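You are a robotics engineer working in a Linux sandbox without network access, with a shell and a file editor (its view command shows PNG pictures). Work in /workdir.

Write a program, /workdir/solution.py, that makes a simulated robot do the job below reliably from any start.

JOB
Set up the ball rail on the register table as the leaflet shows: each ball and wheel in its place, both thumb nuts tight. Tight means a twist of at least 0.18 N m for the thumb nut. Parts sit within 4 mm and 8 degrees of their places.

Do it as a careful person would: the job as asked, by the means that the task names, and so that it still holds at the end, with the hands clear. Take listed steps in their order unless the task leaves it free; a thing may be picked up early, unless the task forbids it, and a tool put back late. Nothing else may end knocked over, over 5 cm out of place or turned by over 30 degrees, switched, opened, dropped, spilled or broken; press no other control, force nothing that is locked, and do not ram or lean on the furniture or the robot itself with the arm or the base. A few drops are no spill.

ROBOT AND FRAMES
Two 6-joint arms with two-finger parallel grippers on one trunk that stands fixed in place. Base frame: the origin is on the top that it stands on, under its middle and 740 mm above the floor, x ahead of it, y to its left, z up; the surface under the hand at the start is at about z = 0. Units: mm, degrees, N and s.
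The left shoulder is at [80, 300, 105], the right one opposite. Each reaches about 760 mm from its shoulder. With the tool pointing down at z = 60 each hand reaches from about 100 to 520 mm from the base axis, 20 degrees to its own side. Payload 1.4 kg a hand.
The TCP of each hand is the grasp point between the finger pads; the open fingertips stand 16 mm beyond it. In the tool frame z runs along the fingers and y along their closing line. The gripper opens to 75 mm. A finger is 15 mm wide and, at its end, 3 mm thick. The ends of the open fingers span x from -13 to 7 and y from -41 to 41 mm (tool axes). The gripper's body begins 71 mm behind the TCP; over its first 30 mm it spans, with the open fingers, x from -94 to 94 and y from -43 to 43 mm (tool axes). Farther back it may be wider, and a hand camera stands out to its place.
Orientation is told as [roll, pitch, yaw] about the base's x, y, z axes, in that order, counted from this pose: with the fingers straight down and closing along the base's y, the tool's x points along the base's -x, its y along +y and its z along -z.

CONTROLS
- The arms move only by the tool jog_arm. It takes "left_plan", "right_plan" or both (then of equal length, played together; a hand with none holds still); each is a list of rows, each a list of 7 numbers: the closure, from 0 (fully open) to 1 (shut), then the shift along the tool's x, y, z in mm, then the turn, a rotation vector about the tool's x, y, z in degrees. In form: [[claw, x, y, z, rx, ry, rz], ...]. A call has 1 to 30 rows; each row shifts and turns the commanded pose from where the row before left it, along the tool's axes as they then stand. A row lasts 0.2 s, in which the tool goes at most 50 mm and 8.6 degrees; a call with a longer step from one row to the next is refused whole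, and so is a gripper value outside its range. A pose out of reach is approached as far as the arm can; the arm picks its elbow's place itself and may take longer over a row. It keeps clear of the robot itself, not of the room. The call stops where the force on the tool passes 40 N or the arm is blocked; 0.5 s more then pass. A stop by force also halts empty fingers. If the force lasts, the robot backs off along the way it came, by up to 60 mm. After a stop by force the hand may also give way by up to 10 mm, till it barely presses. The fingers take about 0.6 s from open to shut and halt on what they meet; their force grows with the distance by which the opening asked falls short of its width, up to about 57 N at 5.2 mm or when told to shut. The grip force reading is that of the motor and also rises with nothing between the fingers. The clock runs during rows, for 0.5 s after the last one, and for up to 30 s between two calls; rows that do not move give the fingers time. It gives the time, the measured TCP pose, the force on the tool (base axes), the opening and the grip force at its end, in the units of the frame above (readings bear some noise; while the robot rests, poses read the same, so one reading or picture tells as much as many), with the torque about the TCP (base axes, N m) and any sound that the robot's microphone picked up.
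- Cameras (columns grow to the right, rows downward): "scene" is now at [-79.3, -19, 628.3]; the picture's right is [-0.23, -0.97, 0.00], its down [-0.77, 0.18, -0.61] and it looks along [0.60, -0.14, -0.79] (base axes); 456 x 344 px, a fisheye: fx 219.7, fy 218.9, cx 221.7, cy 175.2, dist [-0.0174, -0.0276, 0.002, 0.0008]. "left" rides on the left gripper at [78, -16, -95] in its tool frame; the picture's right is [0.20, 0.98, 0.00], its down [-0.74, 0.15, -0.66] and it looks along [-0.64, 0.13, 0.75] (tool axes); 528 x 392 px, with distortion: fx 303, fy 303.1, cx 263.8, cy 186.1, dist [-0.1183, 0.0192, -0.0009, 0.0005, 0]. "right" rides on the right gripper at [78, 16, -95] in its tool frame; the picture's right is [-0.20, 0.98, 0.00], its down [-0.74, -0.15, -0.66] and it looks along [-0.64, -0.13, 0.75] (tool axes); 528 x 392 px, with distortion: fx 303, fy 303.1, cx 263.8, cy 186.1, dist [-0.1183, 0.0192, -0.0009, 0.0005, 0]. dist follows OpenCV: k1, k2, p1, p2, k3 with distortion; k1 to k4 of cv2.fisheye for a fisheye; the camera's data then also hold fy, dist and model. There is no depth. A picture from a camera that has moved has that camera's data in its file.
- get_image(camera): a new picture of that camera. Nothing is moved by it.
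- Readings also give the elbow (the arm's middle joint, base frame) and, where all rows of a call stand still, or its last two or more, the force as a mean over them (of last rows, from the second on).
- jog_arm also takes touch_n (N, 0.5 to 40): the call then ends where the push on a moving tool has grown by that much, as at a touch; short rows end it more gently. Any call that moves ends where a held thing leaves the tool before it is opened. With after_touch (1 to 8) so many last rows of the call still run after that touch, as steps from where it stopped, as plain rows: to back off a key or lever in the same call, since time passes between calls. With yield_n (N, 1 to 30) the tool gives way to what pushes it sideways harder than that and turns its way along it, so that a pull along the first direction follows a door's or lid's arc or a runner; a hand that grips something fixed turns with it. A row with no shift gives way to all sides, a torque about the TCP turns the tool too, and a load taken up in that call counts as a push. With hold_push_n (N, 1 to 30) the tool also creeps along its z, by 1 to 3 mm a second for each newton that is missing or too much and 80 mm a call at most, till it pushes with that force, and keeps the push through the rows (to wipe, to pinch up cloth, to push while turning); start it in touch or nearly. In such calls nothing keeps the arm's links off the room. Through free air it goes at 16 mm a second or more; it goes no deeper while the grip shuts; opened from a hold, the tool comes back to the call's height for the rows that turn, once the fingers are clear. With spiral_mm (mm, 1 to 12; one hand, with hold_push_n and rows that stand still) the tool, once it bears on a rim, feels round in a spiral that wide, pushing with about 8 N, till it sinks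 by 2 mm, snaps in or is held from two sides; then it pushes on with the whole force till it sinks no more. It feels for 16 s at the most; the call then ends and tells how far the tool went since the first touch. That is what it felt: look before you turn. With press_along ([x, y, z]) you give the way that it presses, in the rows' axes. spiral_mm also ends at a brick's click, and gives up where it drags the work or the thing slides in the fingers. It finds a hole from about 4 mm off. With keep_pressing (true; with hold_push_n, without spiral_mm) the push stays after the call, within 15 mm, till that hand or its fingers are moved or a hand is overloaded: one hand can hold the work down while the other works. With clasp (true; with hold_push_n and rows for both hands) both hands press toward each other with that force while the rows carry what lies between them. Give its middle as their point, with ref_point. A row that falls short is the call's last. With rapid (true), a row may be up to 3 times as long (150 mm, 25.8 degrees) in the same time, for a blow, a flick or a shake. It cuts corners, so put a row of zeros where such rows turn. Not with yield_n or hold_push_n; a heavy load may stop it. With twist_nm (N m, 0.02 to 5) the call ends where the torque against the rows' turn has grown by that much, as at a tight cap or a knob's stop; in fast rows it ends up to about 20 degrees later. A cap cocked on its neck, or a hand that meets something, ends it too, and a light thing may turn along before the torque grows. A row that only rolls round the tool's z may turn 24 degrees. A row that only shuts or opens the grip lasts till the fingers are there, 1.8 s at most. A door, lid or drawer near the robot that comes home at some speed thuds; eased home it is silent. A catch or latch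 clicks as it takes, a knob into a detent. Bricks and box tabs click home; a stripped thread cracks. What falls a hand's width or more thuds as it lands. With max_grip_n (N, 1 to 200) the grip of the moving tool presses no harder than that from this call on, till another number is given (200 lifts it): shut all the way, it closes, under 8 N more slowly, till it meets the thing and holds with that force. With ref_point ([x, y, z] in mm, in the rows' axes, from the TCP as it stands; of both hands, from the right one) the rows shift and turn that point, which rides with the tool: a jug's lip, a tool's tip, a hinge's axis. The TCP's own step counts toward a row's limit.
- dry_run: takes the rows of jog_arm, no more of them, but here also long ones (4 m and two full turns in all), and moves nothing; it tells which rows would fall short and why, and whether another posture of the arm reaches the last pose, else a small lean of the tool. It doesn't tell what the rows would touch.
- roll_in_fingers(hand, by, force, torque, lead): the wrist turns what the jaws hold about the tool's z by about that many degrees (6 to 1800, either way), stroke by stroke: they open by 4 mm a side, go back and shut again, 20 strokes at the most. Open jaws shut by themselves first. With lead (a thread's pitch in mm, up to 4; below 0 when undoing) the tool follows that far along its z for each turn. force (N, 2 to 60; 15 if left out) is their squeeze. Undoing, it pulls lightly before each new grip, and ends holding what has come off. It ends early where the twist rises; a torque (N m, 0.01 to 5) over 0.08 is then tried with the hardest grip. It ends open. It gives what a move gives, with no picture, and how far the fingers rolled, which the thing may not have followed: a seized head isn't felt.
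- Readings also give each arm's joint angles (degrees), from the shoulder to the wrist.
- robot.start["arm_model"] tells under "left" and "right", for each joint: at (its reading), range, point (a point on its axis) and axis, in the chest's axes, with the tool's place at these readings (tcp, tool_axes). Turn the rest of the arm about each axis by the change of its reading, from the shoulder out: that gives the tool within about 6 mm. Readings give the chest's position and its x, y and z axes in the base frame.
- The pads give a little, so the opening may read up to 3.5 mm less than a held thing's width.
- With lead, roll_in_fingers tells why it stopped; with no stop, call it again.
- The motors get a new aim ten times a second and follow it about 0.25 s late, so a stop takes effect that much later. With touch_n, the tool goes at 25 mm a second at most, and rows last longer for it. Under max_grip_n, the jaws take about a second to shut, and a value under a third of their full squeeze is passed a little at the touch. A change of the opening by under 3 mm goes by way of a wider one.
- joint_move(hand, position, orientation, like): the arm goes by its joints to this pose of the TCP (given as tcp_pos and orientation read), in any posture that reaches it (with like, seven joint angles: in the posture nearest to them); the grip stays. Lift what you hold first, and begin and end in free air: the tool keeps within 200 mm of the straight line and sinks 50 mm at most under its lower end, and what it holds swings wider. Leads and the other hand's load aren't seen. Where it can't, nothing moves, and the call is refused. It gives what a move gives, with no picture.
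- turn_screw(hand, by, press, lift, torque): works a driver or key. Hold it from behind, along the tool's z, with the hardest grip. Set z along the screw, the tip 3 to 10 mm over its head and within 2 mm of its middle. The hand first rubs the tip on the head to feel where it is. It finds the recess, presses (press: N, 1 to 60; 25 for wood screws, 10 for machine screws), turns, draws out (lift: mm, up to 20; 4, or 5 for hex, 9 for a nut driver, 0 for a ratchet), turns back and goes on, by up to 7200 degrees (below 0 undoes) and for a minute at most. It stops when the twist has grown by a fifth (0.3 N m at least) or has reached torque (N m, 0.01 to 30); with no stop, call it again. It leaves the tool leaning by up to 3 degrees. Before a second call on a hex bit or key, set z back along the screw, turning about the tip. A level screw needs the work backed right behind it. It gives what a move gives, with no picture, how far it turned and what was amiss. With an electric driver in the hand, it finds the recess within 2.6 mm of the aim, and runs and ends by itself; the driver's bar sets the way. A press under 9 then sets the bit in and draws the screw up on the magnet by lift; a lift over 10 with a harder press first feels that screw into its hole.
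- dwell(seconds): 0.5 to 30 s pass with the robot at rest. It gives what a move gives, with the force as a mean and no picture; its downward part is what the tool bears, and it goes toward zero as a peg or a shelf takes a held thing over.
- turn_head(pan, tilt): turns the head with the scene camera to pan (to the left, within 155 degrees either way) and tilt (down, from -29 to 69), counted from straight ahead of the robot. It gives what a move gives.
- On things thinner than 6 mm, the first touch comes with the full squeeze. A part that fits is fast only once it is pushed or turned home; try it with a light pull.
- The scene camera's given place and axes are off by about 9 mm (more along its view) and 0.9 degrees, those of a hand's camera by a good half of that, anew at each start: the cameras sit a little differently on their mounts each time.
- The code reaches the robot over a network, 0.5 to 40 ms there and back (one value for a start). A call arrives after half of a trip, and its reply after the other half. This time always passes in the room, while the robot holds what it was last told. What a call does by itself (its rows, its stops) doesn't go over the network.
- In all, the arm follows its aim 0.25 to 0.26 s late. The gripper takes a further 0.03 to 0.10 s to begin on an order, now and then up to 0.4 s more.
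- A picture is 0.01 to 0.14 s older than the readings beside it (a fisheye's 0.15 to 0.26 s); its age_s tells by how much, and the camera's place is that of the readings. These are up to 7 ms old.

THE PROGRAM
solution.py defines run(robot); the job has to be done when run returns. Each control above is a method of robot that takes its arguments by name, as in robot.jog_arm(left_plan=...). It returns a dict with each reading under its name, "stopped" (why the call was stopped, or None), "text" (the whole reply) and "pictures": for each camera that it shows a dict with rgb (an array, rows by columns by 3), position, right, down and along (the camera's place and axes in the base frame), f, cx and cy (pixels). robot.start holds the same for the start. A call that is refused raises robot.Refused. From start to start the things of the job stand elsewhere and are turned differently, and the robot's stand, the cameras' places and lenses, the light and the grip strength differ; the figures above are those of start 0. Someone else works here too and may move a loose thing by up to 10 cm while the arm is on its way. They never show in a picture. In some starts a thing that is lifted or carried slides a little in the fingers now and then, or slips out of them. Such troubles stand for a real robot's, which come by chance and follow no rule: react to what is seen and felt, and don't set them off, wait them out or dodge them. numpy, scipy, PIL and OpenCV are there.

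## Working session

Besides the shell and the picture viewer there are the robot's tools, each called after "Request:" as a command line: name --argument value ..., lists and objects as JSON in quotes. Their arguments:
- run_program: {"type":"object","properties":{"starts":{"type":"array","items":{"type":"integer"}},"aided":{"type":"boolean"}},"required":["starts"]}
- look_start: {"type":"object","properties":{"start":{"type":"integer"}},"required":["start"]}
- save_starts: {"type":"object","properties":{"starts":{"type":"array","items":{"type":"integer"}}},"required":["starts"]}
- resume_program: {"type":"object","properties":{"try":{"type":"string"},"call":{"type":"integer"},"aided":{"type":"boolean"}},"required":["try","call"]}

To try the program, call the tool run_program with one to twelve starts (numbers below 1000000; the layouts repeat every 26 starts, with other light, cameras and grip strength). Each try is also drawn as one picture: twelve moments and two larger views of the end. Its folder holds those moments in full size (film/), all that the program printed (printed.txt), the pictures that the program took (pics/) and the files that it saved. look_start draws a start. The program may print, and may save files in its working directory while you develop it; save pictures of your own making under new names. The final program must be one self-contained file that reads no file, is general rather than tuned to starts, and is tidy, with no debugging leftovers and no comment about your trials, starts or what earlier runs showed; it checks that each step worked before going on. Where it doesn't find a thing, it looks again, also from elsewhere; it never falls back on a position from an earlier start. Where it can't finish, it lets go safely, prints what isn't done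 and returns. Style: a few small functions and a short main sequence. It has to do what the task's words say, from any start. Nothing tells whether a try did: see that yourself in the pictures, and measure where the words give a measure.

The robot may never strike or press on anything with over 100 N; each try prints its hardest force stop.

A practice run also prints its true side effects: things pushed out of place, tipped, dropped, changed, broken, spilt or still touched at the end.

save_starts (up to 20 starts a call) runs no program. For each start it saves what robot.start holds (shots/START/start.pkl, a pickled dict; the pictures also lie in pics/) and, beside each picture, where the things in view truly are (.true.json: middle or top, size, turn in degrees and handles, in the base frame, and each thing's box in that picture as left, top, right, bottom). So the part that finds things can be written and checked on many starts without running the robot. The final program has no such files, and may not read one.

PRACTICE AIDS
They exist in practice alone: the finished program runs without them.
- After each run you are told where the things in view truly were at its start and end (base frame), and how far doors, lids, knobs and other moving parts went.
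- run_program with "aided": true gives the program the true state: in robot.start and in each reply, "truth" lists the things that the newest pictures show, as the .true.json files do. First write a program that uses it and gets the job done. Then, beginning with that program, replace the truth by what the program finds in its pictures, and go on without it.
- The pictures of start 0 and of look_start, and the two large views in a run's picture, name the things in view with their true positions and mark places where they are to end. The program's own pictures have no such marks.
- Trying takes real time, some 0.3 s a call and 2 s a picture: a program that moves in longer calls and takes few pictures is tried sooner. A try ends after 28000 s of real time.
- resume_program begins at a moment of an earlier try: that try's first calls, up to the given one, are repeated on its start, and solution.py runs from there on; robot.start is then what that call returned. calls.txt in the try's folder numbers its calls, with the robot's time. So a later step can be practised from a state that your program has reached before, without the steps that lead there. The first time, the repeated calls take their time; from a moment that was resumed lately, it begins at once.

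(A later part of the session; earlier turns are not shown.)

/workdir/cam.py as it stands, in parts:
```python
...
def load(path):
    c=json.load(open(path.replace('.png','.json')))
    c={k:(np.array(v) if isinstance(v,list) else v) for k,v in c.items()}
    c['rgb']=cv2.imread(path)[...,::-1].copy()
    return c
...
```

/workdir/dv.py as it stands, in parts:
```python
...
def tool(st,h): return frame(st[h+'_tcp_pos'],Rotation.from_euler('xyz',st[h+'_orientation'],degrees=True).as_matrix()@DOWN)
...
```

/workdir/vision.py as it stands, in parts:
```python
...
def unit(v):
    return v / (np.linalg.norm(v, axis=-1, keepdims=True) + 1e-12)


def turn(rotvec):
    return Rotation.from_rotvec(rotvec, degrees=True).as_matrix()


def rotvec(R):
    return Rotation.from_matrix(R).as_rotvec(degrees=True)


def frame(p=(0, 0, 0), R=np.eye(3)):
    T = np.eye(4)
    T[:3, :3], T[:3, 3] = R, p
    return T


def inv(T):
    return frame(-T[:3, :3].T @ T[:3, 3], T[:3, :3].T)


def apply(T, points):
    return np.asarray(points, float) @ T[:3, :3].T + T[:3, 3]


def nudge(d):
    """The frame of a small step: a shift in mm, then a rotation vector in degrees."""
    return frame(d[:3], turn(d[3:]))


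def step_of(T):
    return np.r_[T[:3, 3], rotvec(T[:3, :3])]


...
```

```bash
cd /workdir && ls && cat > kin1.py <<'EOF'
from dv import *
from scipy.optimize import least_squares
items,x,Ms=pickle.load(open('tab_items3.pkl','rb'))
J=[0,1,3,4,5,6]
def fk(model,q,chest):
    T=frame(chest); out=[]
    for j in J:
        p,a=np.array(model['point'][j]),unit(np.array(model['axis'][j]))
        out.append((apply(T,p),T[:3,:3]@a))
        R=turn(a*(q[j]-model['at'][j])); T=T@frame(p-R@p,R)
    return T@frame(model['tcp'],Rotation.from_matrix(np.array(model['tool_axes']).T).as_matrix()),out
if __name__=='__main__':
  for run,s in (('004_start0',0),('005_start1',1)):
    st=pickle.load(open(f'shots/{s}/start.pkl','rb'))
    for h in ('right','left'):
        I=[i for i in items if i['run']==run and i['e']['cam']==h]
        if len(I)<5: continue
        model=st['arm_model'][h]
        data=[]
        for it in I:
            q=np.array(it['e']['st'][h+'_joint angles']); Tr=tool(it['e']['st'],h)
            Tt=it['T0']@inv(it['T'])@Tr
            F,ax=fk(model,q,st['chest position'])
            # joint deltas that explain it
            Jm=np.array([np.r_[np.cross(a,F[:3,3]-p)*np.pi/180,a] for p,a in ax]).T
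            d=np.r_[Tt[:3,3]-Tr[:3,3],rotvec(Tt[:3,:3]@Tr[:3,:3].T)]
            print(h,q[J],'fk',step_of(inv(F)@Tr)[:3],'d',d,'dq',np.linalg.solve(Jm,d))
            data.append((q,Tr,Tt))
        def res(v):
            r=[]
            for q,Tr,Tt in data:
                qq=q.copy(); qq[J]+=v[:6]
                Tp=fk(model,qq,st['chest position'])[0]@inv(fk(model,q,st['chest position'])[0])@Tr@nudge(v[6:12])
                r.append(np.r_[Tt[:3,3]-Tp[:3,3],rotvec(Tt[:3,:3]@Tp[:3,:3].T)*4])
            return np.r_[np.ravel(r),v[:6]/3,v[6:9]/.7,v[9:]/.3]
        s_=least_squares(res,np.zeros(12)); print(s_.x); print(s_.fun[:-12].reshape(-1,6)/[1,1,1,4,4,4])
EOF
python3 kin1.py
```

```text
__pycache__
ba0.pkl
ba0.py
cam.py
crop.py
devlib.py
dv.py
fing0.py
fing1.py
mont.py
pics
runs
shots
solution.py
start0
tab1.py
tab2.py
tab3.py
tab_items.pkl
tab_items2.pkl
tab_items3.pkl
v
vision.py
right [ 11.1  -2.9 110.7  72.1  90.1  11.2] fk [ 0.14  0.37 -0.04] d [-0.12  1.87  0.24  0.08 -2.51  2.27] dq [ 1.05 -2.18  1.57 -1.88  0.4  -1.22]
right [ 32.6   1.4 106.6  72.1  90.1  32.6] fk [ 0.06  0.04 -0.35] d [-2.12  6.48  0.03  0.71 -2.24  2.62] dq [ 2.07 -1.49  1.13 -1.91  0.6  -0.54]
right [ 39.4   3.  105.1  71.8  90.   -5.7] fk [-0.26 -0.2  -0.07] d [-0.28  6.51 -1.18  1.3  -1.85  2.2 ] dq [ 1.48 -1.25  1.2  -2.21  0.17 -0.72]
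right [ 45.5  -0.1 108.   72.1  89.9 -44.6] fk [-0.1  -0.11 -0.41] d [-1.14  9.42 -0.66  1.65 -1.92  2.57] dq [ 2.   -1.32  1.18 -2.38  0.21 -0.58]
right [ 45.6   1.  116.1  62.7  89.9 -44.6] fk [ 0.07 -0.03  0.26] d [-0.93  9.14 -0.08  1.64 -1.9   2.6 ] dq [ 1.92 -1.35  1.11 -2.26  0.21 -0.68]
right [ 58.1  19.4  87.7  73.1  90.  -32.1] fk [ 0.03  0.08 -0.1 ] d [-1.6   9.72 -2.17  1.91 -1.63  2.42] dq [ 1.46 -0.89  1.36 -2.95  0.38 -0.96]
right [ 58.   20.6  96.5  63.2  90.  -32. ] fk [-0.15 -0.38 -0.02] d [-2.6  10.17 -1.62  1.87 -1.52  2.59] dq [ 1.63 -0.81  1.14 -2.73  0.3  -0.96]
right [ 62.7  31.9  75.5  68.2  87.7 -27. ] fk [-0.01  0.48  0.1 ] d [-1.86  9.95 -2.37  1.74 -1.57  2.42] dq [ 1.25 -0.5   1.16 -2.88  0.5  -1.22]
right [ 40.5   7.8 101.8  70.4  89.9  40.4] fk [-0.26 -0.13 -0.2 ] d [-3.01  7.51 -0.55  0.9  -2.01  2.59] dq [ 2.05 -1.09  1.03 -2.04  0.61 -0.54]
right [ 46.3 -17.6 131.2  52.3 104.5  44.7] fk [ 0.22 -0.14  0.1 ] d [-4.05  7.6   2.54  0.43 -1.72  2.06] dq [ 2.95 -1.    0.3  -0.64  1.14  0.65]
right [ 26.9  11.3 102.4  66.3  90.2 -63.1] fk [-0.25  0.5   0.14] d [ 1.13  5.53  0.83  1.14 -2.45  2.41] dq [ 0.99 -2.09  2.13 -2.75  0.09 -1.42]
right [ 40.6 -13.2 122.   71.3  89.9 -19.6] fk [-0.29  0.29 -0.03] d [ 0.2   7.31 -0.2   1.62 -2.29  2.42] dq [ 2.16 -1.72  0.9  -1.97  0.26 -0.26]
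right [ 52.9 -17.6 132.   66.1  89.8  -7. ] fk [-0.54  0.14  0.1 ] d [-1.83  8.11 -0.53  1.81 -1.88  2.51] dq [ 2.91 -1.44  0.63 -1.78  0.41  0.4 ]
[ 1.47 -0.56  0.63 -1.97 -0.01 -1.    1.08  0.02 -0.61  0.5  -0.38 -0.  ]
[[-2.95 -3.9   1.39  0.2  -0.25 -0.19]
 [-1.6  -0.57  0.8   0.16 -0.25  0.16]
 [-0.23 -0.55 -0.3   0.15  0.24 -0.26]
 [-1.67  1.72 -0.05 -0.11 -0.11  0.1 ]
 [-1.44  1.45  0.45 -0.13 -0.09  0.13]
 [ 1.57  1.22 -2.2  -0.11 -0.15 -0.05]
 [ 0.54  1.7  -1.7  -0.15 -0.04  0.12]
 [ 3.62  1.02 -3.38 -0.35 -0.15 -0.01]
 [-0.77 -0.1  -0.21  0.14 -0.18  0.13]
 [-2.68  0.26  2.37 -0.16 -0.04 -0.17]
 [-1.71 -3.27  0.54 -0.12 -0.27 -0.08]
 [-1.39  1.46  1.36  0.27 -0.23 -0.04]
 [-2.26  2.7   1.33  0.18 -0.13  0.05]]
left [ 54.3  11.4  95.4  73.2  89.8 -35.7] fk [0.65 0.09 0.28] d [-2.83 -0.77 -2.44 -1.16  0.18  1.83] dq [-0.14 -0.8   1.32 -1.36 -0.82  1.69]
left [ 61.3  27.3  76.2  76.4  90.2 -29. ] fk [0.66 0.18 0.12] d [-2.46 -0.92 -3.31 -0.94  0.3   1.74] dq [-0.09 -0.63  1.52 -1.56 -0.71  1.65]
left [ 41.8   3.9 111.1  65.   90.2  41.9] fk [-0.12  0.32  0.07] d [-2.82 -2.75 -0.49 -0.72 -0.41  1.66] dq [ 0.44 -0.93  1.04 -0.88 -0.27  2.1 ]
left [ 62.1  -5.6 122.6  62.9  89.9   2.2] fk [-0.24  0.16 -0.17] d [-3.69 -1.48 -1.72 -0.87 -0.07  1.88] dq [ 0.36 -0.8   0.98 -0.98 -0.34  2.25]
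left [ 67.8  -6.2 123.2  63.3  90.  -22.4] fk [-0.   -0.02  0.14] d [-4.09 -1.02 -1.99 -0.86  0.2   1.75] dq [ 0.34 -0.63  0.86 -0.95 -0.52  2.09]
[ 0.1  -0.28  0.71 -0.86 -0.6   1.85  0.52  0.01 -0.07 -0.09 -0.34 -0.02]
[[ 0.17  0.41 -0.33 -0.14  0.02  0.06]
 [ 0.71  0.29 -1.54  0.05  0.06 -0.02]
 [-0.93  0.34  1.15 -0.09 -0.17 -0.11]
 [-0.41 -0.18  0.47  0.02 -0.16  0.11]
 [-0.78 -0.65  0.4   0.08 -0.09 -0.02]]
right [ 30.5  -0.3 106.1  73.9  90.   60.3] fk [ 0.32 -0.06 -0.17] d [ 0.78 -4.13 -1.57 -1.6   2.63  1.07] dq [-0.73  2.67 -2.06  2.46  0.04 -1.8 ]
right [ 33.5   2.6 102.8  74.3  90.   34.2] fk [0.45 0.07 0.05] d [ 2.43 -6.54 -0.32 -1.5   2.67  0.62] dq [-1.42  2.51 -2.11  2.66 -0.23 -2.04]
right [38.1  5.5 99.8 74.9 89.9  8. ] fk [0.11 0.13 0.4 ] d [ 3.38 -7.38  0.04 -1.54  2.43  0.68] dq [-1.58  2.23 -1.95  2.59 -0.28 -2.26]
right [ 42.5   5.5 100.4  74.6  90.2 -17.4] fk [-0.46  0.32  0.02] d [ 4.67 -8.11 -1.02 -1.79  2.52  0.57] dq [-1.9   2.34 -1.82  2.54 -0.36 -2.47]
right [ 46.4   2.1 103.5  74.4  90.  -43.5] fk [-0.37 -0.01 -0.35] d [ 4.98 -8.84 -2.24 -1.7   2.45  0.69] dq [-2.25  1.95 -1.22  2.19 -0.6  -2.94]
right [ 48.9  -2.2 107.7  74.3  90.2 -71.3] fk [-0.52  0.17  0.07] d [ 5.25 -8.71 -3.22 -1.94  2.52  0.71] dq [-2.48  2.07 -1.2   2.24 -0.64 -3.18]
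right [ 49.4  -5.3 110.8  74.3  90.  -90.8] fk [-0.32 -0.02  0.14] d [ 4.47 -7.94 -4.5  -1.97  2.75  0.72] dq [-2.53  2.23 -1.16  2.21 -0.82 -3.24]
right [ 46.7   1.7 104.4  73.9  90.1 -43.7] fk [-0.05 -0.3  -0.23] d [ 4.65 -8.74 -1.89 -1.68  2.42  1.37] dq [-2.12  1.8  -1.14  2.22 -0.61 -3.49]
right [ 38.    5.  100.4  74.6  90.2   8. ] fk [0.18 0.55 0.09] d [ 2.43 -6.23 -0.02 -1.54  2.42  1.05] dq [-1.24  2.22 -1.91  2.54 -0.27 -2.3 ]
right [ 57.4  20.4  90.9  68.7  89.9 -32.5] fk [-0.12  0.31 -0.06] d [  8.66 -12.1   -2.99  -2.26   2.08   0.74] dq [-2.35  1.65 -1.18  2.56 -0.53 -3.09]
right [ 57.4  20.4  91.1  68.5  89.9 -32.5] fk [-0.12  0.05 -0.13] d [  8.21 -11.87  -2.97  -2.37   2.08   0.78] dq [-2.25  1.73 -1.26  2.66 -0.47 -3.03]
[-1.96  2.62 -1.97  2.56 -0.3  -2.57  1.51  1.22 -0.19  0.06 -0.26 -0.2 ]
[[-1.15  2.51 -0.51 -0.15 -0.13  0.26]
 [ 0.4   0.96  0.59 -0.03  0.03 -0.19]
 [ 0.66  1.01  1.14 -0.   -0.1  -0.13]
 [ 1.1   0.73  0.25 -0.16  0.02 -0.23]
 [ 0.51 -0.16 -0.86  0.05 -0.02 -0.11]
 [ 0.11 -0.49 -1.61 -0.06  0.01 -0.09]
 [-0.9  -0.21 -2.68 -0.03  0.18 -0.08]
 [ 0.19 -0.1  -0.59  0.1  -0.03  0.57]
 [-0.22  2.14  1.03  0.02 -0.12  0.25]
 [ 1.26 -2.09  1.75 -0.07  0.05 -0.06]
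 [ 0.82 -1.87  1.78 -0.18  0.05 -0.02]]
```

```bash
cd /workdir && cat > kin2.py <<'EOF'
from dv import *
items,x,Ms=pickle.load(open('tab_items3.pkl','rb'))
J=[0,1,3,4,5,6]
def chain(model,q,chest):
    T=frame(chest); out=[]
    for j in J:
        p,a=np.array(model['point'][j]),unit(np.array(model['axis'][j]))
        out.append((apply(T,p),T[:3,:3]@a,T[:3,:3]))
        R=turn(a*(q[j]-model['at'][j])); T=T@frame(p-R@p,R)
    return T@frame(model['tcp'],Rotation.from_matrix(np.array(model['tool_axes']).T).as_matrix()),out
def feats(model,q,chest):
    F,ax=chain(model,q,chest); t=F[:3,3]; cols={}
    rot=lambda p,a: np.r_[np.cross(a,t-p)*np.pi/180,a]
    hand=t-F[:3,2]*130
    for k,(p,a,R) in enumerate(ax):
        cols[f'off{k}']=rot(p,a)
        cols[f'sag{k}']=rot(p,a)*(np.cross(hand-p,-Z)@a)/300
        for i in range(3):
            cols[f'tilt{k}{i}']=rot(p,R[:,i]); cols[f'len{k}{i}']=np.r_[R[:,i],0,0,0]
    for i in range(3):
        cols[f'tooltilt{i}']=rot(t,F[:3,i]); cols[f'toollen{i}']=np.r_[F[:3,i],0,0,0]
    return cols
if __name__=='__main__':
  sets=[]
  for run,s in (('004_start0',0),('005_start1',1)):
    st=pickle.load(open(f'shots/{s}/start.pkl','rb')); h='right'
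    D=[];Fs=[]
    for it in [i for i in items if i['run']==run and i['e']['cam']==h]:
        q=np.array(it['e']['st'][h+'_joint angles']); Tr=tool(it['e']['st'],h); Tt=it['T0']@inv(it['T'])@Tr
        D.append(np.r_[Tt[:3,3]-Tr[:3,3],rotvec(Tt[:3,:3]@Tr[:3,:3].T)]); c=feats(st['arm_model'][h],q,st['chest position']); Fs.append(np.array(list(c.values())).T)
    sets.append((np.array(D),np.array(Fs)))
  names=list(c)
  def test(pr):
    sd=np.array([next((v for k,v in pr.items() if n.startswith(k)),1e-4) for n in names]); W=1/np.array([.5,.5,.5,.15,.15,.2])
    for D,Fs in sets:
        A=(Fs*W[:,None]*sd); b=D*W; loo=[]
        for k in range(len(D)):
            m=np.arange(len(D))!=k; a=A[m].reshape(-1,len(sd)); w=np.linalg.solve(a.T@a+np.eye(len(sd)),a.T@b[m].ravel()); loo.append(D[k]-Fs[k]@(w*sd))
        print(pr,'loo rms',np.sqrt(np.mean(np.square(loo),0)),{n:round(float(v),1) for n,v in zip(names,w*sd) if abs(v)>.5})
  test(dict(off=2,toollen=.7,tooltilt=.3))
  test(dict(off=2,sag=1,toollen=.7,tooltilt=.3))
  test(dict(off=2,sag=1,len0=4,toollen=.7,tooltilt=.3))
  test(dict(off=2,sag=1,len0=4,tilt0=.7,toollen=.7,tooltilt=.3))
  test(dict(off=2,sag=1,tilt=.5,len=1.5,toollen=.7,tooltilt=.3))
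EOF
python3 kin2.py
```

```text
{'off': 2, 'toollen': 0.7, 'tooltilt': 0.3} loo rms [2.26 2.25 1.67 0.25 0.23 0.14] {'off0': 1.5, 'off2': 0.8, 'off3': -2.1, 'off5': -1.0, 'tooltilt0': 0.5, 'toollen0': 1.3, 'toollen2': -1.6}
{'off': 2, 'toollen': 0.7, 'tooltilt': 0.3} loo rms [1.12 1.43 1.56 0.12 0.12 0.25] {'off0': -2.0, 'off1': 2.7, 'off2': -2.0, 'off3': 2.5, 'off5': -2.6, 'toollen0': 1.9, 'toollen1': 1.5}
{'off': 2, 'sag': 1, 'toollen': 0.7, 'tooltilt': 0.3} loo rms [2.25 2.25 0.84 0.21 0.29 0.14] {'off0': 1.5, 'off1': -1.9, 'sag1': 1.3, 'off2': 1.3, 'off3': -1.9, 'sag3': 1.5, 'sag4': -0.8, 'off5': -1.1, 'tooltilt0': 0.7, 'toollen0': 0.6, 'toollen1': -0.6, 'toollen2': -1.0}
{'off': 2, 'sag': 1, 'toollen': 0.7, 'tooltilt': 0.3} loo rms [0.83 1.43 0.95 0.18 0.18 0.25] {'off0': -2.0, 'off1': 3.3, 'sag1': -0.6, 'off2': -4.3, 'sag2': 3.0, 'off3': 2.4, 'sag3': -0.6, 'off4': -0.5, 'off5': -2.6, 'toollen0': 2.2, 'toollen1': 1.3, 'toollen2': -0.5}
{'off': 2, 'sag': 1, 'len0': 4, 'toollen': 0.7, 'tooltilt': 0.3} loo rms [0.71 0.63 0.61 0.11 0.16 0.14] {'len00': -10.0, 'len01': 2.8, 'len02': 1.7, 'sag1': 0.6, 'off3': -2.4, 'sag3': 0.8, 'off5': -2.5, 'toollen0': 0.8}
{'off': 2, 'sag': 1, 'len0': 4, 'toollen': 0.7, 'tooltilt': 0.3} loo rms [0.58 0.82 0.5  0.08 0.11 0.25] {'off0': -1.3, 'len00': 10.7, 'len01': 5.2, 'len02': 5.5, 'off1': -0.6, 'sag1': 1.0, 'off2': 1.0, 'sag2': 1.3, 'off3': 1.2, 'off5': -1.9, 'toollen0': 0.6, 'toollen1': 0.7}
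{'off': 2, 'sag': 1, 'len0': 4, 'tilt0': 0.7, 'toollen': 0.7, 'tooltilt': 0.3} loo rms [0.67 0.64 0.37 0.11 0.14 0.15] {'len00': -9.8, 'len01': 2.2, 'len02': 1.6, 'off3': -2.4, 'sag3': 0.6, 'off5': -2.6, 'toollen0': 0.7}
{'off': 2, 'sag': 1, 'len0': 4, 'tilt0': 0.7, 'toollen': 0.7, 'tooltilt': 0.3} loo rms [0.55 0.66 0.35 0.1  0.1  0.25] {'off0': -1.2, 'tilt00': -0.8, 'len00': 11.8, 'len01': 2.6, 'len02': 4.0, 'off2': 0.7, 'sag2': 0.9, 'off3': 1.6, 'off4': -1.3, 'off5': -2.0, 'toollen0': 0.7, 'toollen1': 0.5}
{'off': 2, 'sag': 1, 'tilt': 0.5, 'len': 1.5, 'toollen': 0.7, 'tooltilt': 0.3} loo rms [0.71 0.93 0.35 0.09 0.14 0.17] {'len00': -8.0, 'len01': 1.8, 'off3': -2.1, 'sag3': 0.6, 'len30': -1.0, 'off5': -2.1, 'toollen0': 0.6}
{'off': 2, 'sag': 1, 'tilt': 0.5, 'len': 1.5, 'toollen': 0.7, 'tooltilt': 0.3} loo rms [0.63 0.75 0.42 0.11 0.11 0.26] {'off0': -1.9, 'tilt00': -0.8, 'len00': 4.6, 'len02': 1.0, 'len10': 1.0, 'len12': 1.0, 'sag2': 1.6, 'len22': -0.6, 'off3': 1.1, 'len30': 0.9, 'off4': -0.7, 'sag4': -0.7, 'len40': 1.0, 'len42': 1.0, 'off5': -2.6, 'len50': 1.0, 'len52': 1.0, 'toollen0': 1.5, 'toollen1': 1.1}
```

```bash
cd /workdir && ls && cat vision.py && cat dv.py
```

```text
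__pycache__
ba0.pkl
ba0.py
cam.py
crop.py
devlib.py
dv.py
fing0.py
fing1.py
kin1.py
kin2.py
mont.py
pics
runs
shots
solution.py
start0
tab1.py
tab2.py
tab3.py
tab_items.pkl
tab_items2.pkl
tab_items3.pkl
v
vision.py
import cv2
import numpy as np
from scipy.spatial.transform import Rotation

X, Y, Z = np.eye(3)


# ---------------------------------------------------------------- frames

def unit(v):
    return v / (np.linalg.norm(v, axis=-1, keepdims=True) + 1e-12)


def turn(rotvec):
    return Rotation.from_rotvec(rotvec, degrees=True).as_matrix()


def rotvec(R):
    return Rotation.from_matrix(R).as_rotvec(degrees=True)


def frame(p=(0, 0, 0), R=np.eye(3)):
    T = np.eye(4)
    T[:3, :3], T[:3, 3] = R, p
    return T


def inv(T):
    return frame(-T[:3, :3].T @ T[:3, 3], T[:3, :3].T)


def apply(T, points):
    return np.asarray(points, float) @ T[:3, :3].T + T[:3, 3]


def nudge(d):
    """The frame of a small step: a shift in mm, then a rotation vector in degrees."""
    return frame(d[:3], turn(d[3:]))


def step_of(T):
    return np.r_[T[:3, 3], rotvec(T[:3, :3])]


# ---------------------------------------------------------------- pictures

class Picture:
    """A camera picture with its lens and the camera's pose."""

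    def __init__(self, data):
        self.rgb = cv2.GaussianBlur(data["rgb"].astype(np.float32), (0, 0), 0.6)
        self.f = np.array([data["f"], data["fy"]])
        self.c = np.array([data["cx"], data["cy"]])
        self.dist, self.fisheye = np.array(data["dist"], float), data["model"] == "fisheye"
        axes = np.array([data["right"], data["down"], data["along"]]).T
        self.pose = frame(data["position"], Rotation.from_matrix(axes).as_matrix())
        self.hidden = np.zeros(self.rgb.shape[:2], np.uint8)

    def pixels(self, q):
        """Pixels of points given in the camera's frame."""
        d = self.dist
        if self.fisheye:
            r = np.hypot(q[..., 0], q[..., 1]) + 1e-9
            t = np.arctan2(r, q[..., 2])
            xy = q[..., :2] * (t * np.polyval([*d[::-1], 1], t * t) / r)[..., None]
        else:
            a, b = np.moveaxis(q[..., :2] / np.maximum(q[..., 2:], 1e-3), -1, 0)
            r2 = np.minimum(a * a + b * b, 2.5)
            k = 1 + d[0] * r2 + d[1] * r2 ** 2 + d[4] * r2 ** 3
            xy = np.stack([a * k + 2 * d[2] * a * b + d[3] * (r2 + 2 * a * a),
                           b * k + d[2] * (r2 + 2 * b * b) + 2 * d[3] * a * b], -1)
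        return np.clip(xy * self.f + self.c, -9999, 9999)

    def project(self, points):
        return self.pixels(apply(inv(self.pose), points))

    def sample(self, uv):
        uv = uv.astype(np.float32)
        return cv2.remap(self.rgb, uv[..., 0], uv[..., 1], cv2.INTER_LINEAR, borderMode=cv2.BORDER_REPLICATE)

    def shows(self, uv, rim=4):
        h, w = self.hidden.shape
        u, v = np.moveaxis(np.round(uv).astype(int), -1, 0)
        inside = (u >= rim) & (u < w - rim) & (v >= rim) & (v < h - rim)
        return inside & (self.hidden[np.clip(v, 0, h - 1), np.clip(u, 0, w - 1)] == 0)

    def hide(self, points, rim=3):
        """Leave out of all fits what the convex hull of these points covers."""
        points = np.asarray(points, float)
        q = apply(inv(self.pose), points[:, None, None] + np.linspace(0, 1, 9)[:, None] * (points - points[:, None])[:, :, None])
        q = q.reshape(-1, 3)
        q = q[q[:, 2] > 10]
        if len(q) > 2:
            hull = cv2.convexHull(np.round(self.pixels(q)).astype(np.int32))
            cv2.fillConvexPoly(self.hidden, hull, 1)
            cv2.polylines(self.hidden, [hull], True, 1, 2 * rim)


# ---------------------------------------------------------------- outlines
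# An outline is an array with one row for each sample of an edge: its point, its direction, the way
# to its inner side, the normals of the two faces that meet in it, the colour that grows toward the
# inner side, and (radius of its rounding, length it stands for, weight).

def edge(points, tangent, inward, colour, faces=None, radius=0.0, weight=1.0):
    points = np.asarray(points, float)
    spacing = np.linalg.norm(points[1] - points[0])
    one, two = faces if faces is not None else (0 * Z, 0 * Z)
    parts = points, tangent, inward, one, two, colour, (radius, spacing, weight)
    return np.stack([np.broadcast_to(np.asarray(a, float), points.shape) for a in parts], 1)


def line(a, b, inward, colour, spacing=2.5, **kw):
    a, b = np.array(a, float), np.array(b, float)
    n = max(2, int(np.linalg.norm(b - a) / spacing))
    return edge(a + (b - a) * ((np.arange(n) + 0.5) / n)[:, None], unit(b - a), inward, colour, **kw)


def circle(centre, r, axis=Z, n=24):
    """Points of a circle, its directions there and the ways out from its centre."""
    u = unit(np.cross(axis, X if abs(axis[0]) < 0.7 else Y))
    angle = np.arange(n)[:, None] * 2 * np.pi / n
    out = np.cos(angle) * u + np.sin(angle) * np.cross(axis, u)
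    return np.asarray(centre, float) + r * out, np.cross(axis, out), out


def disc(centre, r, colour, axis=Z, n=24, **kw):
    points, tangent, out = circle(centre, r, axis, n)
    return edge(points, tangent, -out, colour, **kw)


def polygon(corners, colour, **kw):
    """A flat patch; its corners run anticlockwise as seen from above."""
    corners = np.array(corners, float)
    return np.concatenate([line(a, b, np.cross(Z, unit(b - a)), colour, **kw)
                           for a, b in zip(corners, np.roll(corners, -1, 0))])


def block(low, high, colour, **kw):
    """The contour of a box: those of its edges show that part a seen face from an unseen one."""
    box, parts = np.array([low, high], float), []
    for k in range(3):
        i, j = (k + 1) % 3, (k + 2) % 3
        for a, b in ((0, 0), (0, 1), (1, 0), (1, 1)):
            ends = box.copy()
            ends[:, i], ends[:, j] = box[a, i], box[b, j]
            one, two = np.eye(3)[i] * (2 * a - 1), np.eye(3)[j] * (2 * b - 1)
            parts.append(line(*ends, -one - two, colour, faces=(one, two), **kw))
    return np.concatenate(parts)


def drum(a, b, r, colour, n=32, **kw):
    """The contour of a cylinder from a to b."""
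    a, b = np.array(a, float), np.array(b, float)
    axis, parts = unit(b - a), []
    for centre, cap in ((a, -axis), (b, axis)):
        points, tangent, out = circle(centre, r, axis, n)
        parts.append(edge(points, tangent, -out - cap, colour, faces=(out, cap), **kw))
    return np.concatenate(parts + [rod(a, b, r, colour, **kw)])


def rod(a, b, r, colour, **kw):
    """The two straight sides of a cylinder; an edge with no inner side has it on its left."""
    return np.concatenate([line(p, q, 0 * Z, colour, 2.0, radius=r, **kw) for p, q in ((a, b), (b, a))])


def placed(T, outline):
    out = outline.copy()
    out[:, :5] = outline[:, :5] @ T[:3, :3].T
    out[:, 0] += T[:3, 3]
    return out


def seen_edges(pic, outline, T):
    """The samples that show with the thing at T: points, pixels, inward normals, colours, weights."""
    to_cam = inv(pic.pose) @ T
    p, tangent, inward, one, two, colour, extra = np.moveaxis(outline, 1, 0)
    sight = unit(inv(to_cam)[:3, 3] - p)
    side = unit(np.cross(tangent, sight))
    side *= np.where(np.sum(side * inward, 1) < 0, -1, 1)[:, None]
    p = p - extra[:, :1] * side
    q = apply(to_cam, p)
    uv = pic.pixels(q)
    along = pic.pixels(apply(to_cam, p + 0.1 * tangent)) - uv
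    normal = unit(along[:, ::-1] * [1, -1])
    normal *= np.sign(np.sum(normal * (pic.pixels(apply(to_cam, p + 0.1 * side)) - uv), 1))[:, None]
    weight = extra[:, 2] * np.minimum(1, np.linalg.norm(along, axis=1) * extra[:, 1] * 10 / 2.5)
    keep = (np.sum(one * sight, 1) * np.sum(two * sight, 1) <= 0) & (q[:, 2] > 30) & pic.shows(uv)
    return p[keep], uv[keep], normal[keep], colour[keep], weight[keep], np.flatnonzero(keep)


def find_edges(pic, uv, normal, colour, reach):
    """How far along each normal the picture's edge lies (pixels), and how clear it is (0 to 1)."""
    s = np.arange(-reach - 1.0, reach + 1.1, 0.5)
    spots = uv[:, None] + s[:, None] * normal[:, None]
    aside = (normal[:, ::-1] * [1, -1])[:, None]
    profile = np.einsum("nsc,nc->ns", sum(pic.sample(spots + k * aside) for k in (-1, 0, 1)) / 3, colour)
    slope = profile[:, 2:] - profile[:, :-2]
    s, mid = s[2:-2], slope[:, 1:-1]
    peak = (mid >= slope[:, :-2]) & (mid > slope[:, 2:]) & (mid > 0) & pic.shows(spots[:, 2:-2], 1)
    k = np.argmax(peak * np.sqrt(np.abs(mid)) * np.exp(-0.5 * (s / reach) ** 2), 1)
    rows = np.arange(len(uv))
    before, top, after = (slope[rows, k + i] for i in range(3))
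    offset = s[k] + 0.25 * np.clip((after - before) / (2 * top - before - after + 1e-6), -1, 1)
    return offset, peak[rows, k] * top ** 2 / (top ** 2 + 3.0 ** 2)


def refine(pic, outline, T, spread, expected=None, reaches=(7, 4, 2.5, 2)):
    """Fit the outline's pose to the picture's edges, starting at T.

    spread: how far (mm, degrees; own axes) the pose may be expected to differ from the expected one.
    Returns the pose and the share of the outline that lies on an edge of the picture.
    """
    expected, hold, share = T if expected is None else expected, np.diag(1 / np.square(spread)), 0.0
    for reach in reaches:
        p, uv, normal, colour, weight, _ = seen_edges(pic, outline, T)
        if len(p) < 8:
            return T, 0.0
        offset, clear = find_edges(pic, uv, normal, colour, reach)
        goal = np.sum(uv * normal, 1) + offset

        def misfit(pose):
            return np.sum(pic.project(apply(pose, p)) * normal, 1) - goal

        miss = -offset
        J = np.stack([(misfit(T @ nudge(d)) - miss) / 0.01 for d in 0.01 * np.eye(6)], 1)
        for scale in (reach / 2, reach / 3, reach / 4, reach / 5):
            w = weight * clear / (1 + (miss / scale) ** 2) ** 2 / 0.5 ** 2
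            T = T @ nudge(-np.linalg.solve(J.T * w @ J + hold, J.T @ (w * miss) + hold @ step_of(inv(expected) @ T)))
            miss = misfit(T)
        share = np.sum(weight * clear * (np.abs(miss) < 1)) / np.sum(weight)
    return T, share


def search(pic, outline, T, pixels, degrees):
    """Poses near T, as from a turned camera, at which the outline best lies on the picture's edges."""
    p, uv, normal, colour, weight, _ = seen_edges(pic, outline, T)
    if len(p) < 8:
        return []
    pick = np.linspace(0, len(p) - 1, min(len(p), 250)).astype(int)
    uv, normal, colour, weight = uv[pick], normal[pick], colour[pick], weight[pick]
    soft = cv2.GaussianBlur(pic.rgb, (0, 0), 1.3)
    slopes = np.concatenate([cv2.Sobel(soft, -1, 1, 0), cv2.Sobel(soft, -1, 0, 1)], 2) / 8 * (pic.hidden == 0)[..., None]
    pad = int(pixels) + 60
    slopes = np.pad(slopes, ((pad, pad), (pad, pad), (0, 0)))
    n, found = int(pixels) // 2 * 2, []
    for roll in np.arange(-degrees, degrees + 0.1, 1.5):
        spin = turn([0, 0, roll])[:2, :2]
        score = 0
        for (u, v), (a, b), c, w in zip(np.round((uv - pic.c) @ spin.T + pic.c + pad).astype(int), normal @ spin.T, colour, weight):
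            patch = slopes[v - n:v + n + 1:2, u - n:u + n + 1:2] @ np.array([[*(a * c), *(b * c)], [*(b * c), *(-a * c)]], np.float32).T
            score = score + w * np.clip((patch[..., 0] - np.abs(patch[..., 1])) / 3, 0, 1)
        score = score.astype(np.float32)
        for v, u in np.argwhere(score == cv2.dilate(score, np.ones((7, 7)))):
            found.append((score[v, u], np.degrees((n - 2 * v) / pic.f[1]), np.degrees((2 * u - n) / pic.f[0]), roll))
    return [pic.pose @ frame(R=turn(angles)) @ inv(pic.pose) @ T for _, *angles in sorted(found, reverse=True)[:5]]


def fit(pic, outline, T, spread, pixels=0, degrees=0):
    """The best pose of an outline expected at T, sought that many pixels and degrees around it."""
    starts = [T] + (search(pic, outline, T, pixels, degrees) if pixels else [])
    return max((refine(pic, outline, start, spread, T) for start in starts), key=lambda result: result[1])
from vision import *
import pickle, json
np.set_printoptions(suppress=True,precision=2,linewidth=200)
DOWN=np.diag([-1.,1,-1])
def tool(st,h): return frame(st[h+'_tcp_pos'],Rotation.from_euler('xyz',st[h+'_orientation'],degrees=True).as_matrix()@DOWN)
def draw(pic,items,sc=2,flip=True,gamma=.75):
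    im=(255*(np.clip(pic.rgb,0,255)/255)**gamma).astype(np.uint8)[...,::-1].copy()
    im[pic.hidden>0]=im[pic.hidden>0]*0.7+np.array([40,0,0])
    im=cv2.resize(im,None,fx=sc,fy=sc,interpolation=cv2.INTER_CUBIC)
    for o,T in items:
        p,uv,n,c,w,_=seen_edges(pic,o,T)
        if len(p)==0: continue
        off,cl=find_edges(pic,uv,n,c,2)
        for q,a,b in zip(uv,off,cl):
            cv2.circle(im,tuple(np.round(((q+.5)*sc-.5)*8).astype(int)),8,(0,255,0) if abs(a)<1 and b>.4 else (0,0,255),-1,cv2.LINE_AA,3)
    return im[::-1,::-1].copy() if flip and not pic.fisheye else im
def sheet(ims,path,cols=3):
    H=max(i.shape[0] for i in ims);W=max(i.shape[1] for i in ims)
    M=np.zeros(((len(ims)+cols-1)//cols*H,cols*W,3),np.uint8)
    for k,i in enumerate(ims): M[k//cols*H:k//cols*H+i.shape[0],k%cols*W:k%cols*W+i.shape[1]]=i
    cv2.imwrite(path,M)
def label(im,t): cv2.putText(im,str(t),(3,14),0,0.5,(0,255,255),1); return im
def global_fit(items,fn,x,sx,iters=(4,3,2,2,2),verbose=True):
    """items: dicts with pics [(pic,key)], T, T0, spread ; fn(x,key)->outline; all pics of an item share T"""
    x=np.array(x,float); x0=x.copy(); n=len(x)
    for reach in iters:
        H=np.diag(1/np.square(sx)); g=H@(x-x0); back=[]; tot=[]; cache={}
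        for it in items:
            A=np.zeros((n+6,n+6)); b=np.zeros(n+6); T=it['T']
            for pic,key in it['pics']:
                if key not in cache: cache[key]=[fn(x,key)]+[fn(x+1e-4*e,key) for e in np.eye(n)]
                O=cache[key]
                p,uv,nr,c,w,idx=seen_edges(pic,O[0],T)
                if len(p)<5: continue
                off,cl=find_edges(pic,uv,nr,c,reach)
                Jx=[]
                eye=(inv(T)@pic.pose)[:3,3]
                for o in O[1:]:
                    if o.shape!=O[0].shape: Jx.append(np.zeros(len(p))); continue
                    o=o[idx]; sight=unit(eye-o[:,0]); side=unit(np.cross(o[:,1],sight)); side*=np.where(np.sum(side*o[:,2],1)<0,-1,1)[:,None]
                    Jx.append(np.sum((pic.project(apply(T,o[:,0]-o[:,6,:1]*side))-uv)*nr,1)/1e-4)
                Jp=[np.sum((pic.project(apply(T@nudge(d),p))-uv)*nr,1)/.01 for d in .01*np.eye(6)]
                J=np.stack(Jx+Jp,1); ww=w*cl/(1+(off/(reach/3))**2)**2/.25
                A+=J.T*ww@J; b+=J.T@(ww*-off); tot+=list(off[cl>.5])
            hold=np.diag(1/np.square(it['spread'])); A[n:,n:]+=hold; b[n:]+=hold@step_of(inv(it['T0'])@T)
            Ki=np.linalg.inv(A[n:,n:]); H+=A[:n,:n]-A[:n,n:]@Ki@A[n:,:n]; g+=b[:n]-A[:n,n:]@Ki@b[n:]
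            back.append((Ki,A[n:,:n],b[n:]))
        dx=-np.linalg.solve(H,g); x+=dx
        for it,(Ki,B,b) in zip(items,back): it['T']=it['T']@nudge(-Ki@(b+B@dx))
        if verbose: print(reach,len(tot),'mad',round(1.48*np.median(np.abs(tot)),3),x)
    print('sd',np.sqrt(np.diag(np.linalg.inv(H))))
    return x
DARK=-np.ones(3)/3
def finger_outline(w):
    parts=[]
    for s in (1,-1):
        A,A2,B,K,U,F=(np.array([(5.3,0,16),(5.3,2.8,16),(-7.5,0,16),(5.3,7.55,-11.05),(5.3,21.6,-45),(-38.7,1.3,-20)])+[0,w/2,0])*[1,s,1]
        parts+=[line(A2,K,-Y*s,DARK,1.5),line(K,U,-Y*s,DARK,1.5),line(A,A2,-Z,DARK,0.6),line(B,F,Y*s,DARK,1.5),line(A,B,Y*s,DARK,1.5)]
    return np.concatenate(parts)
def hide_hand(pic,T,w):
    for s in (1,-1):
        for part in ([(5.3,0,16),(5.3,2.8,16),(-7.5,0,16),(5.3,7.6,-11),(-39,1.3,-20),(5.3,0,-11)],
                     [(5.3,7.6,-11),(5.3,0,-11),(-39,1.3,-20),(-60,1.5,-45),(-60,2,-70),(6,29,-58),(6,29,-75),(6,3,-75)]):
            pic.hide(apply(T,(np.array(part)+[0,w/2,0])*[1,s,1]))
    pic.hide(apply(T,[(x,y,z) for x in (-12,8) for y in (-75,75) for z in (-90,-66)]))
def mount(L,h):
    E=[e for e in L if e['cam']==h and e['st'][h+'_width']>74]
    pic=Picture(dict(E[0]['pic'],rgb=np.mean([e['pic']['rgb'] for e in E],0))); pic.pose=inv(tool(E[0]['st'],h))@pic.pose
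    T,sh=fit(pic,finger_outline(75),np.eye(4),[5,5,5,.4,.4,.4],24,0)
    return inv(T)@pic.pose,sh
def handpic(e,M):
    h=e['cam']; pic=Picture(e['pic']); T=tool(e['st'],h); pic.pose=T@M[h]; hide_hand(pic,T,e['st'][h+'_width']); return pic
def ball_outline(c,eye,colour,r=11,n=28,**kw):
    d=np.linalg.norm(eye-c); ax=(eye-c)/d
    return disc(c+ax*r*r/d,r*np.sqrt(1-(r/d)**2),colour,ax,n,**kw)
```

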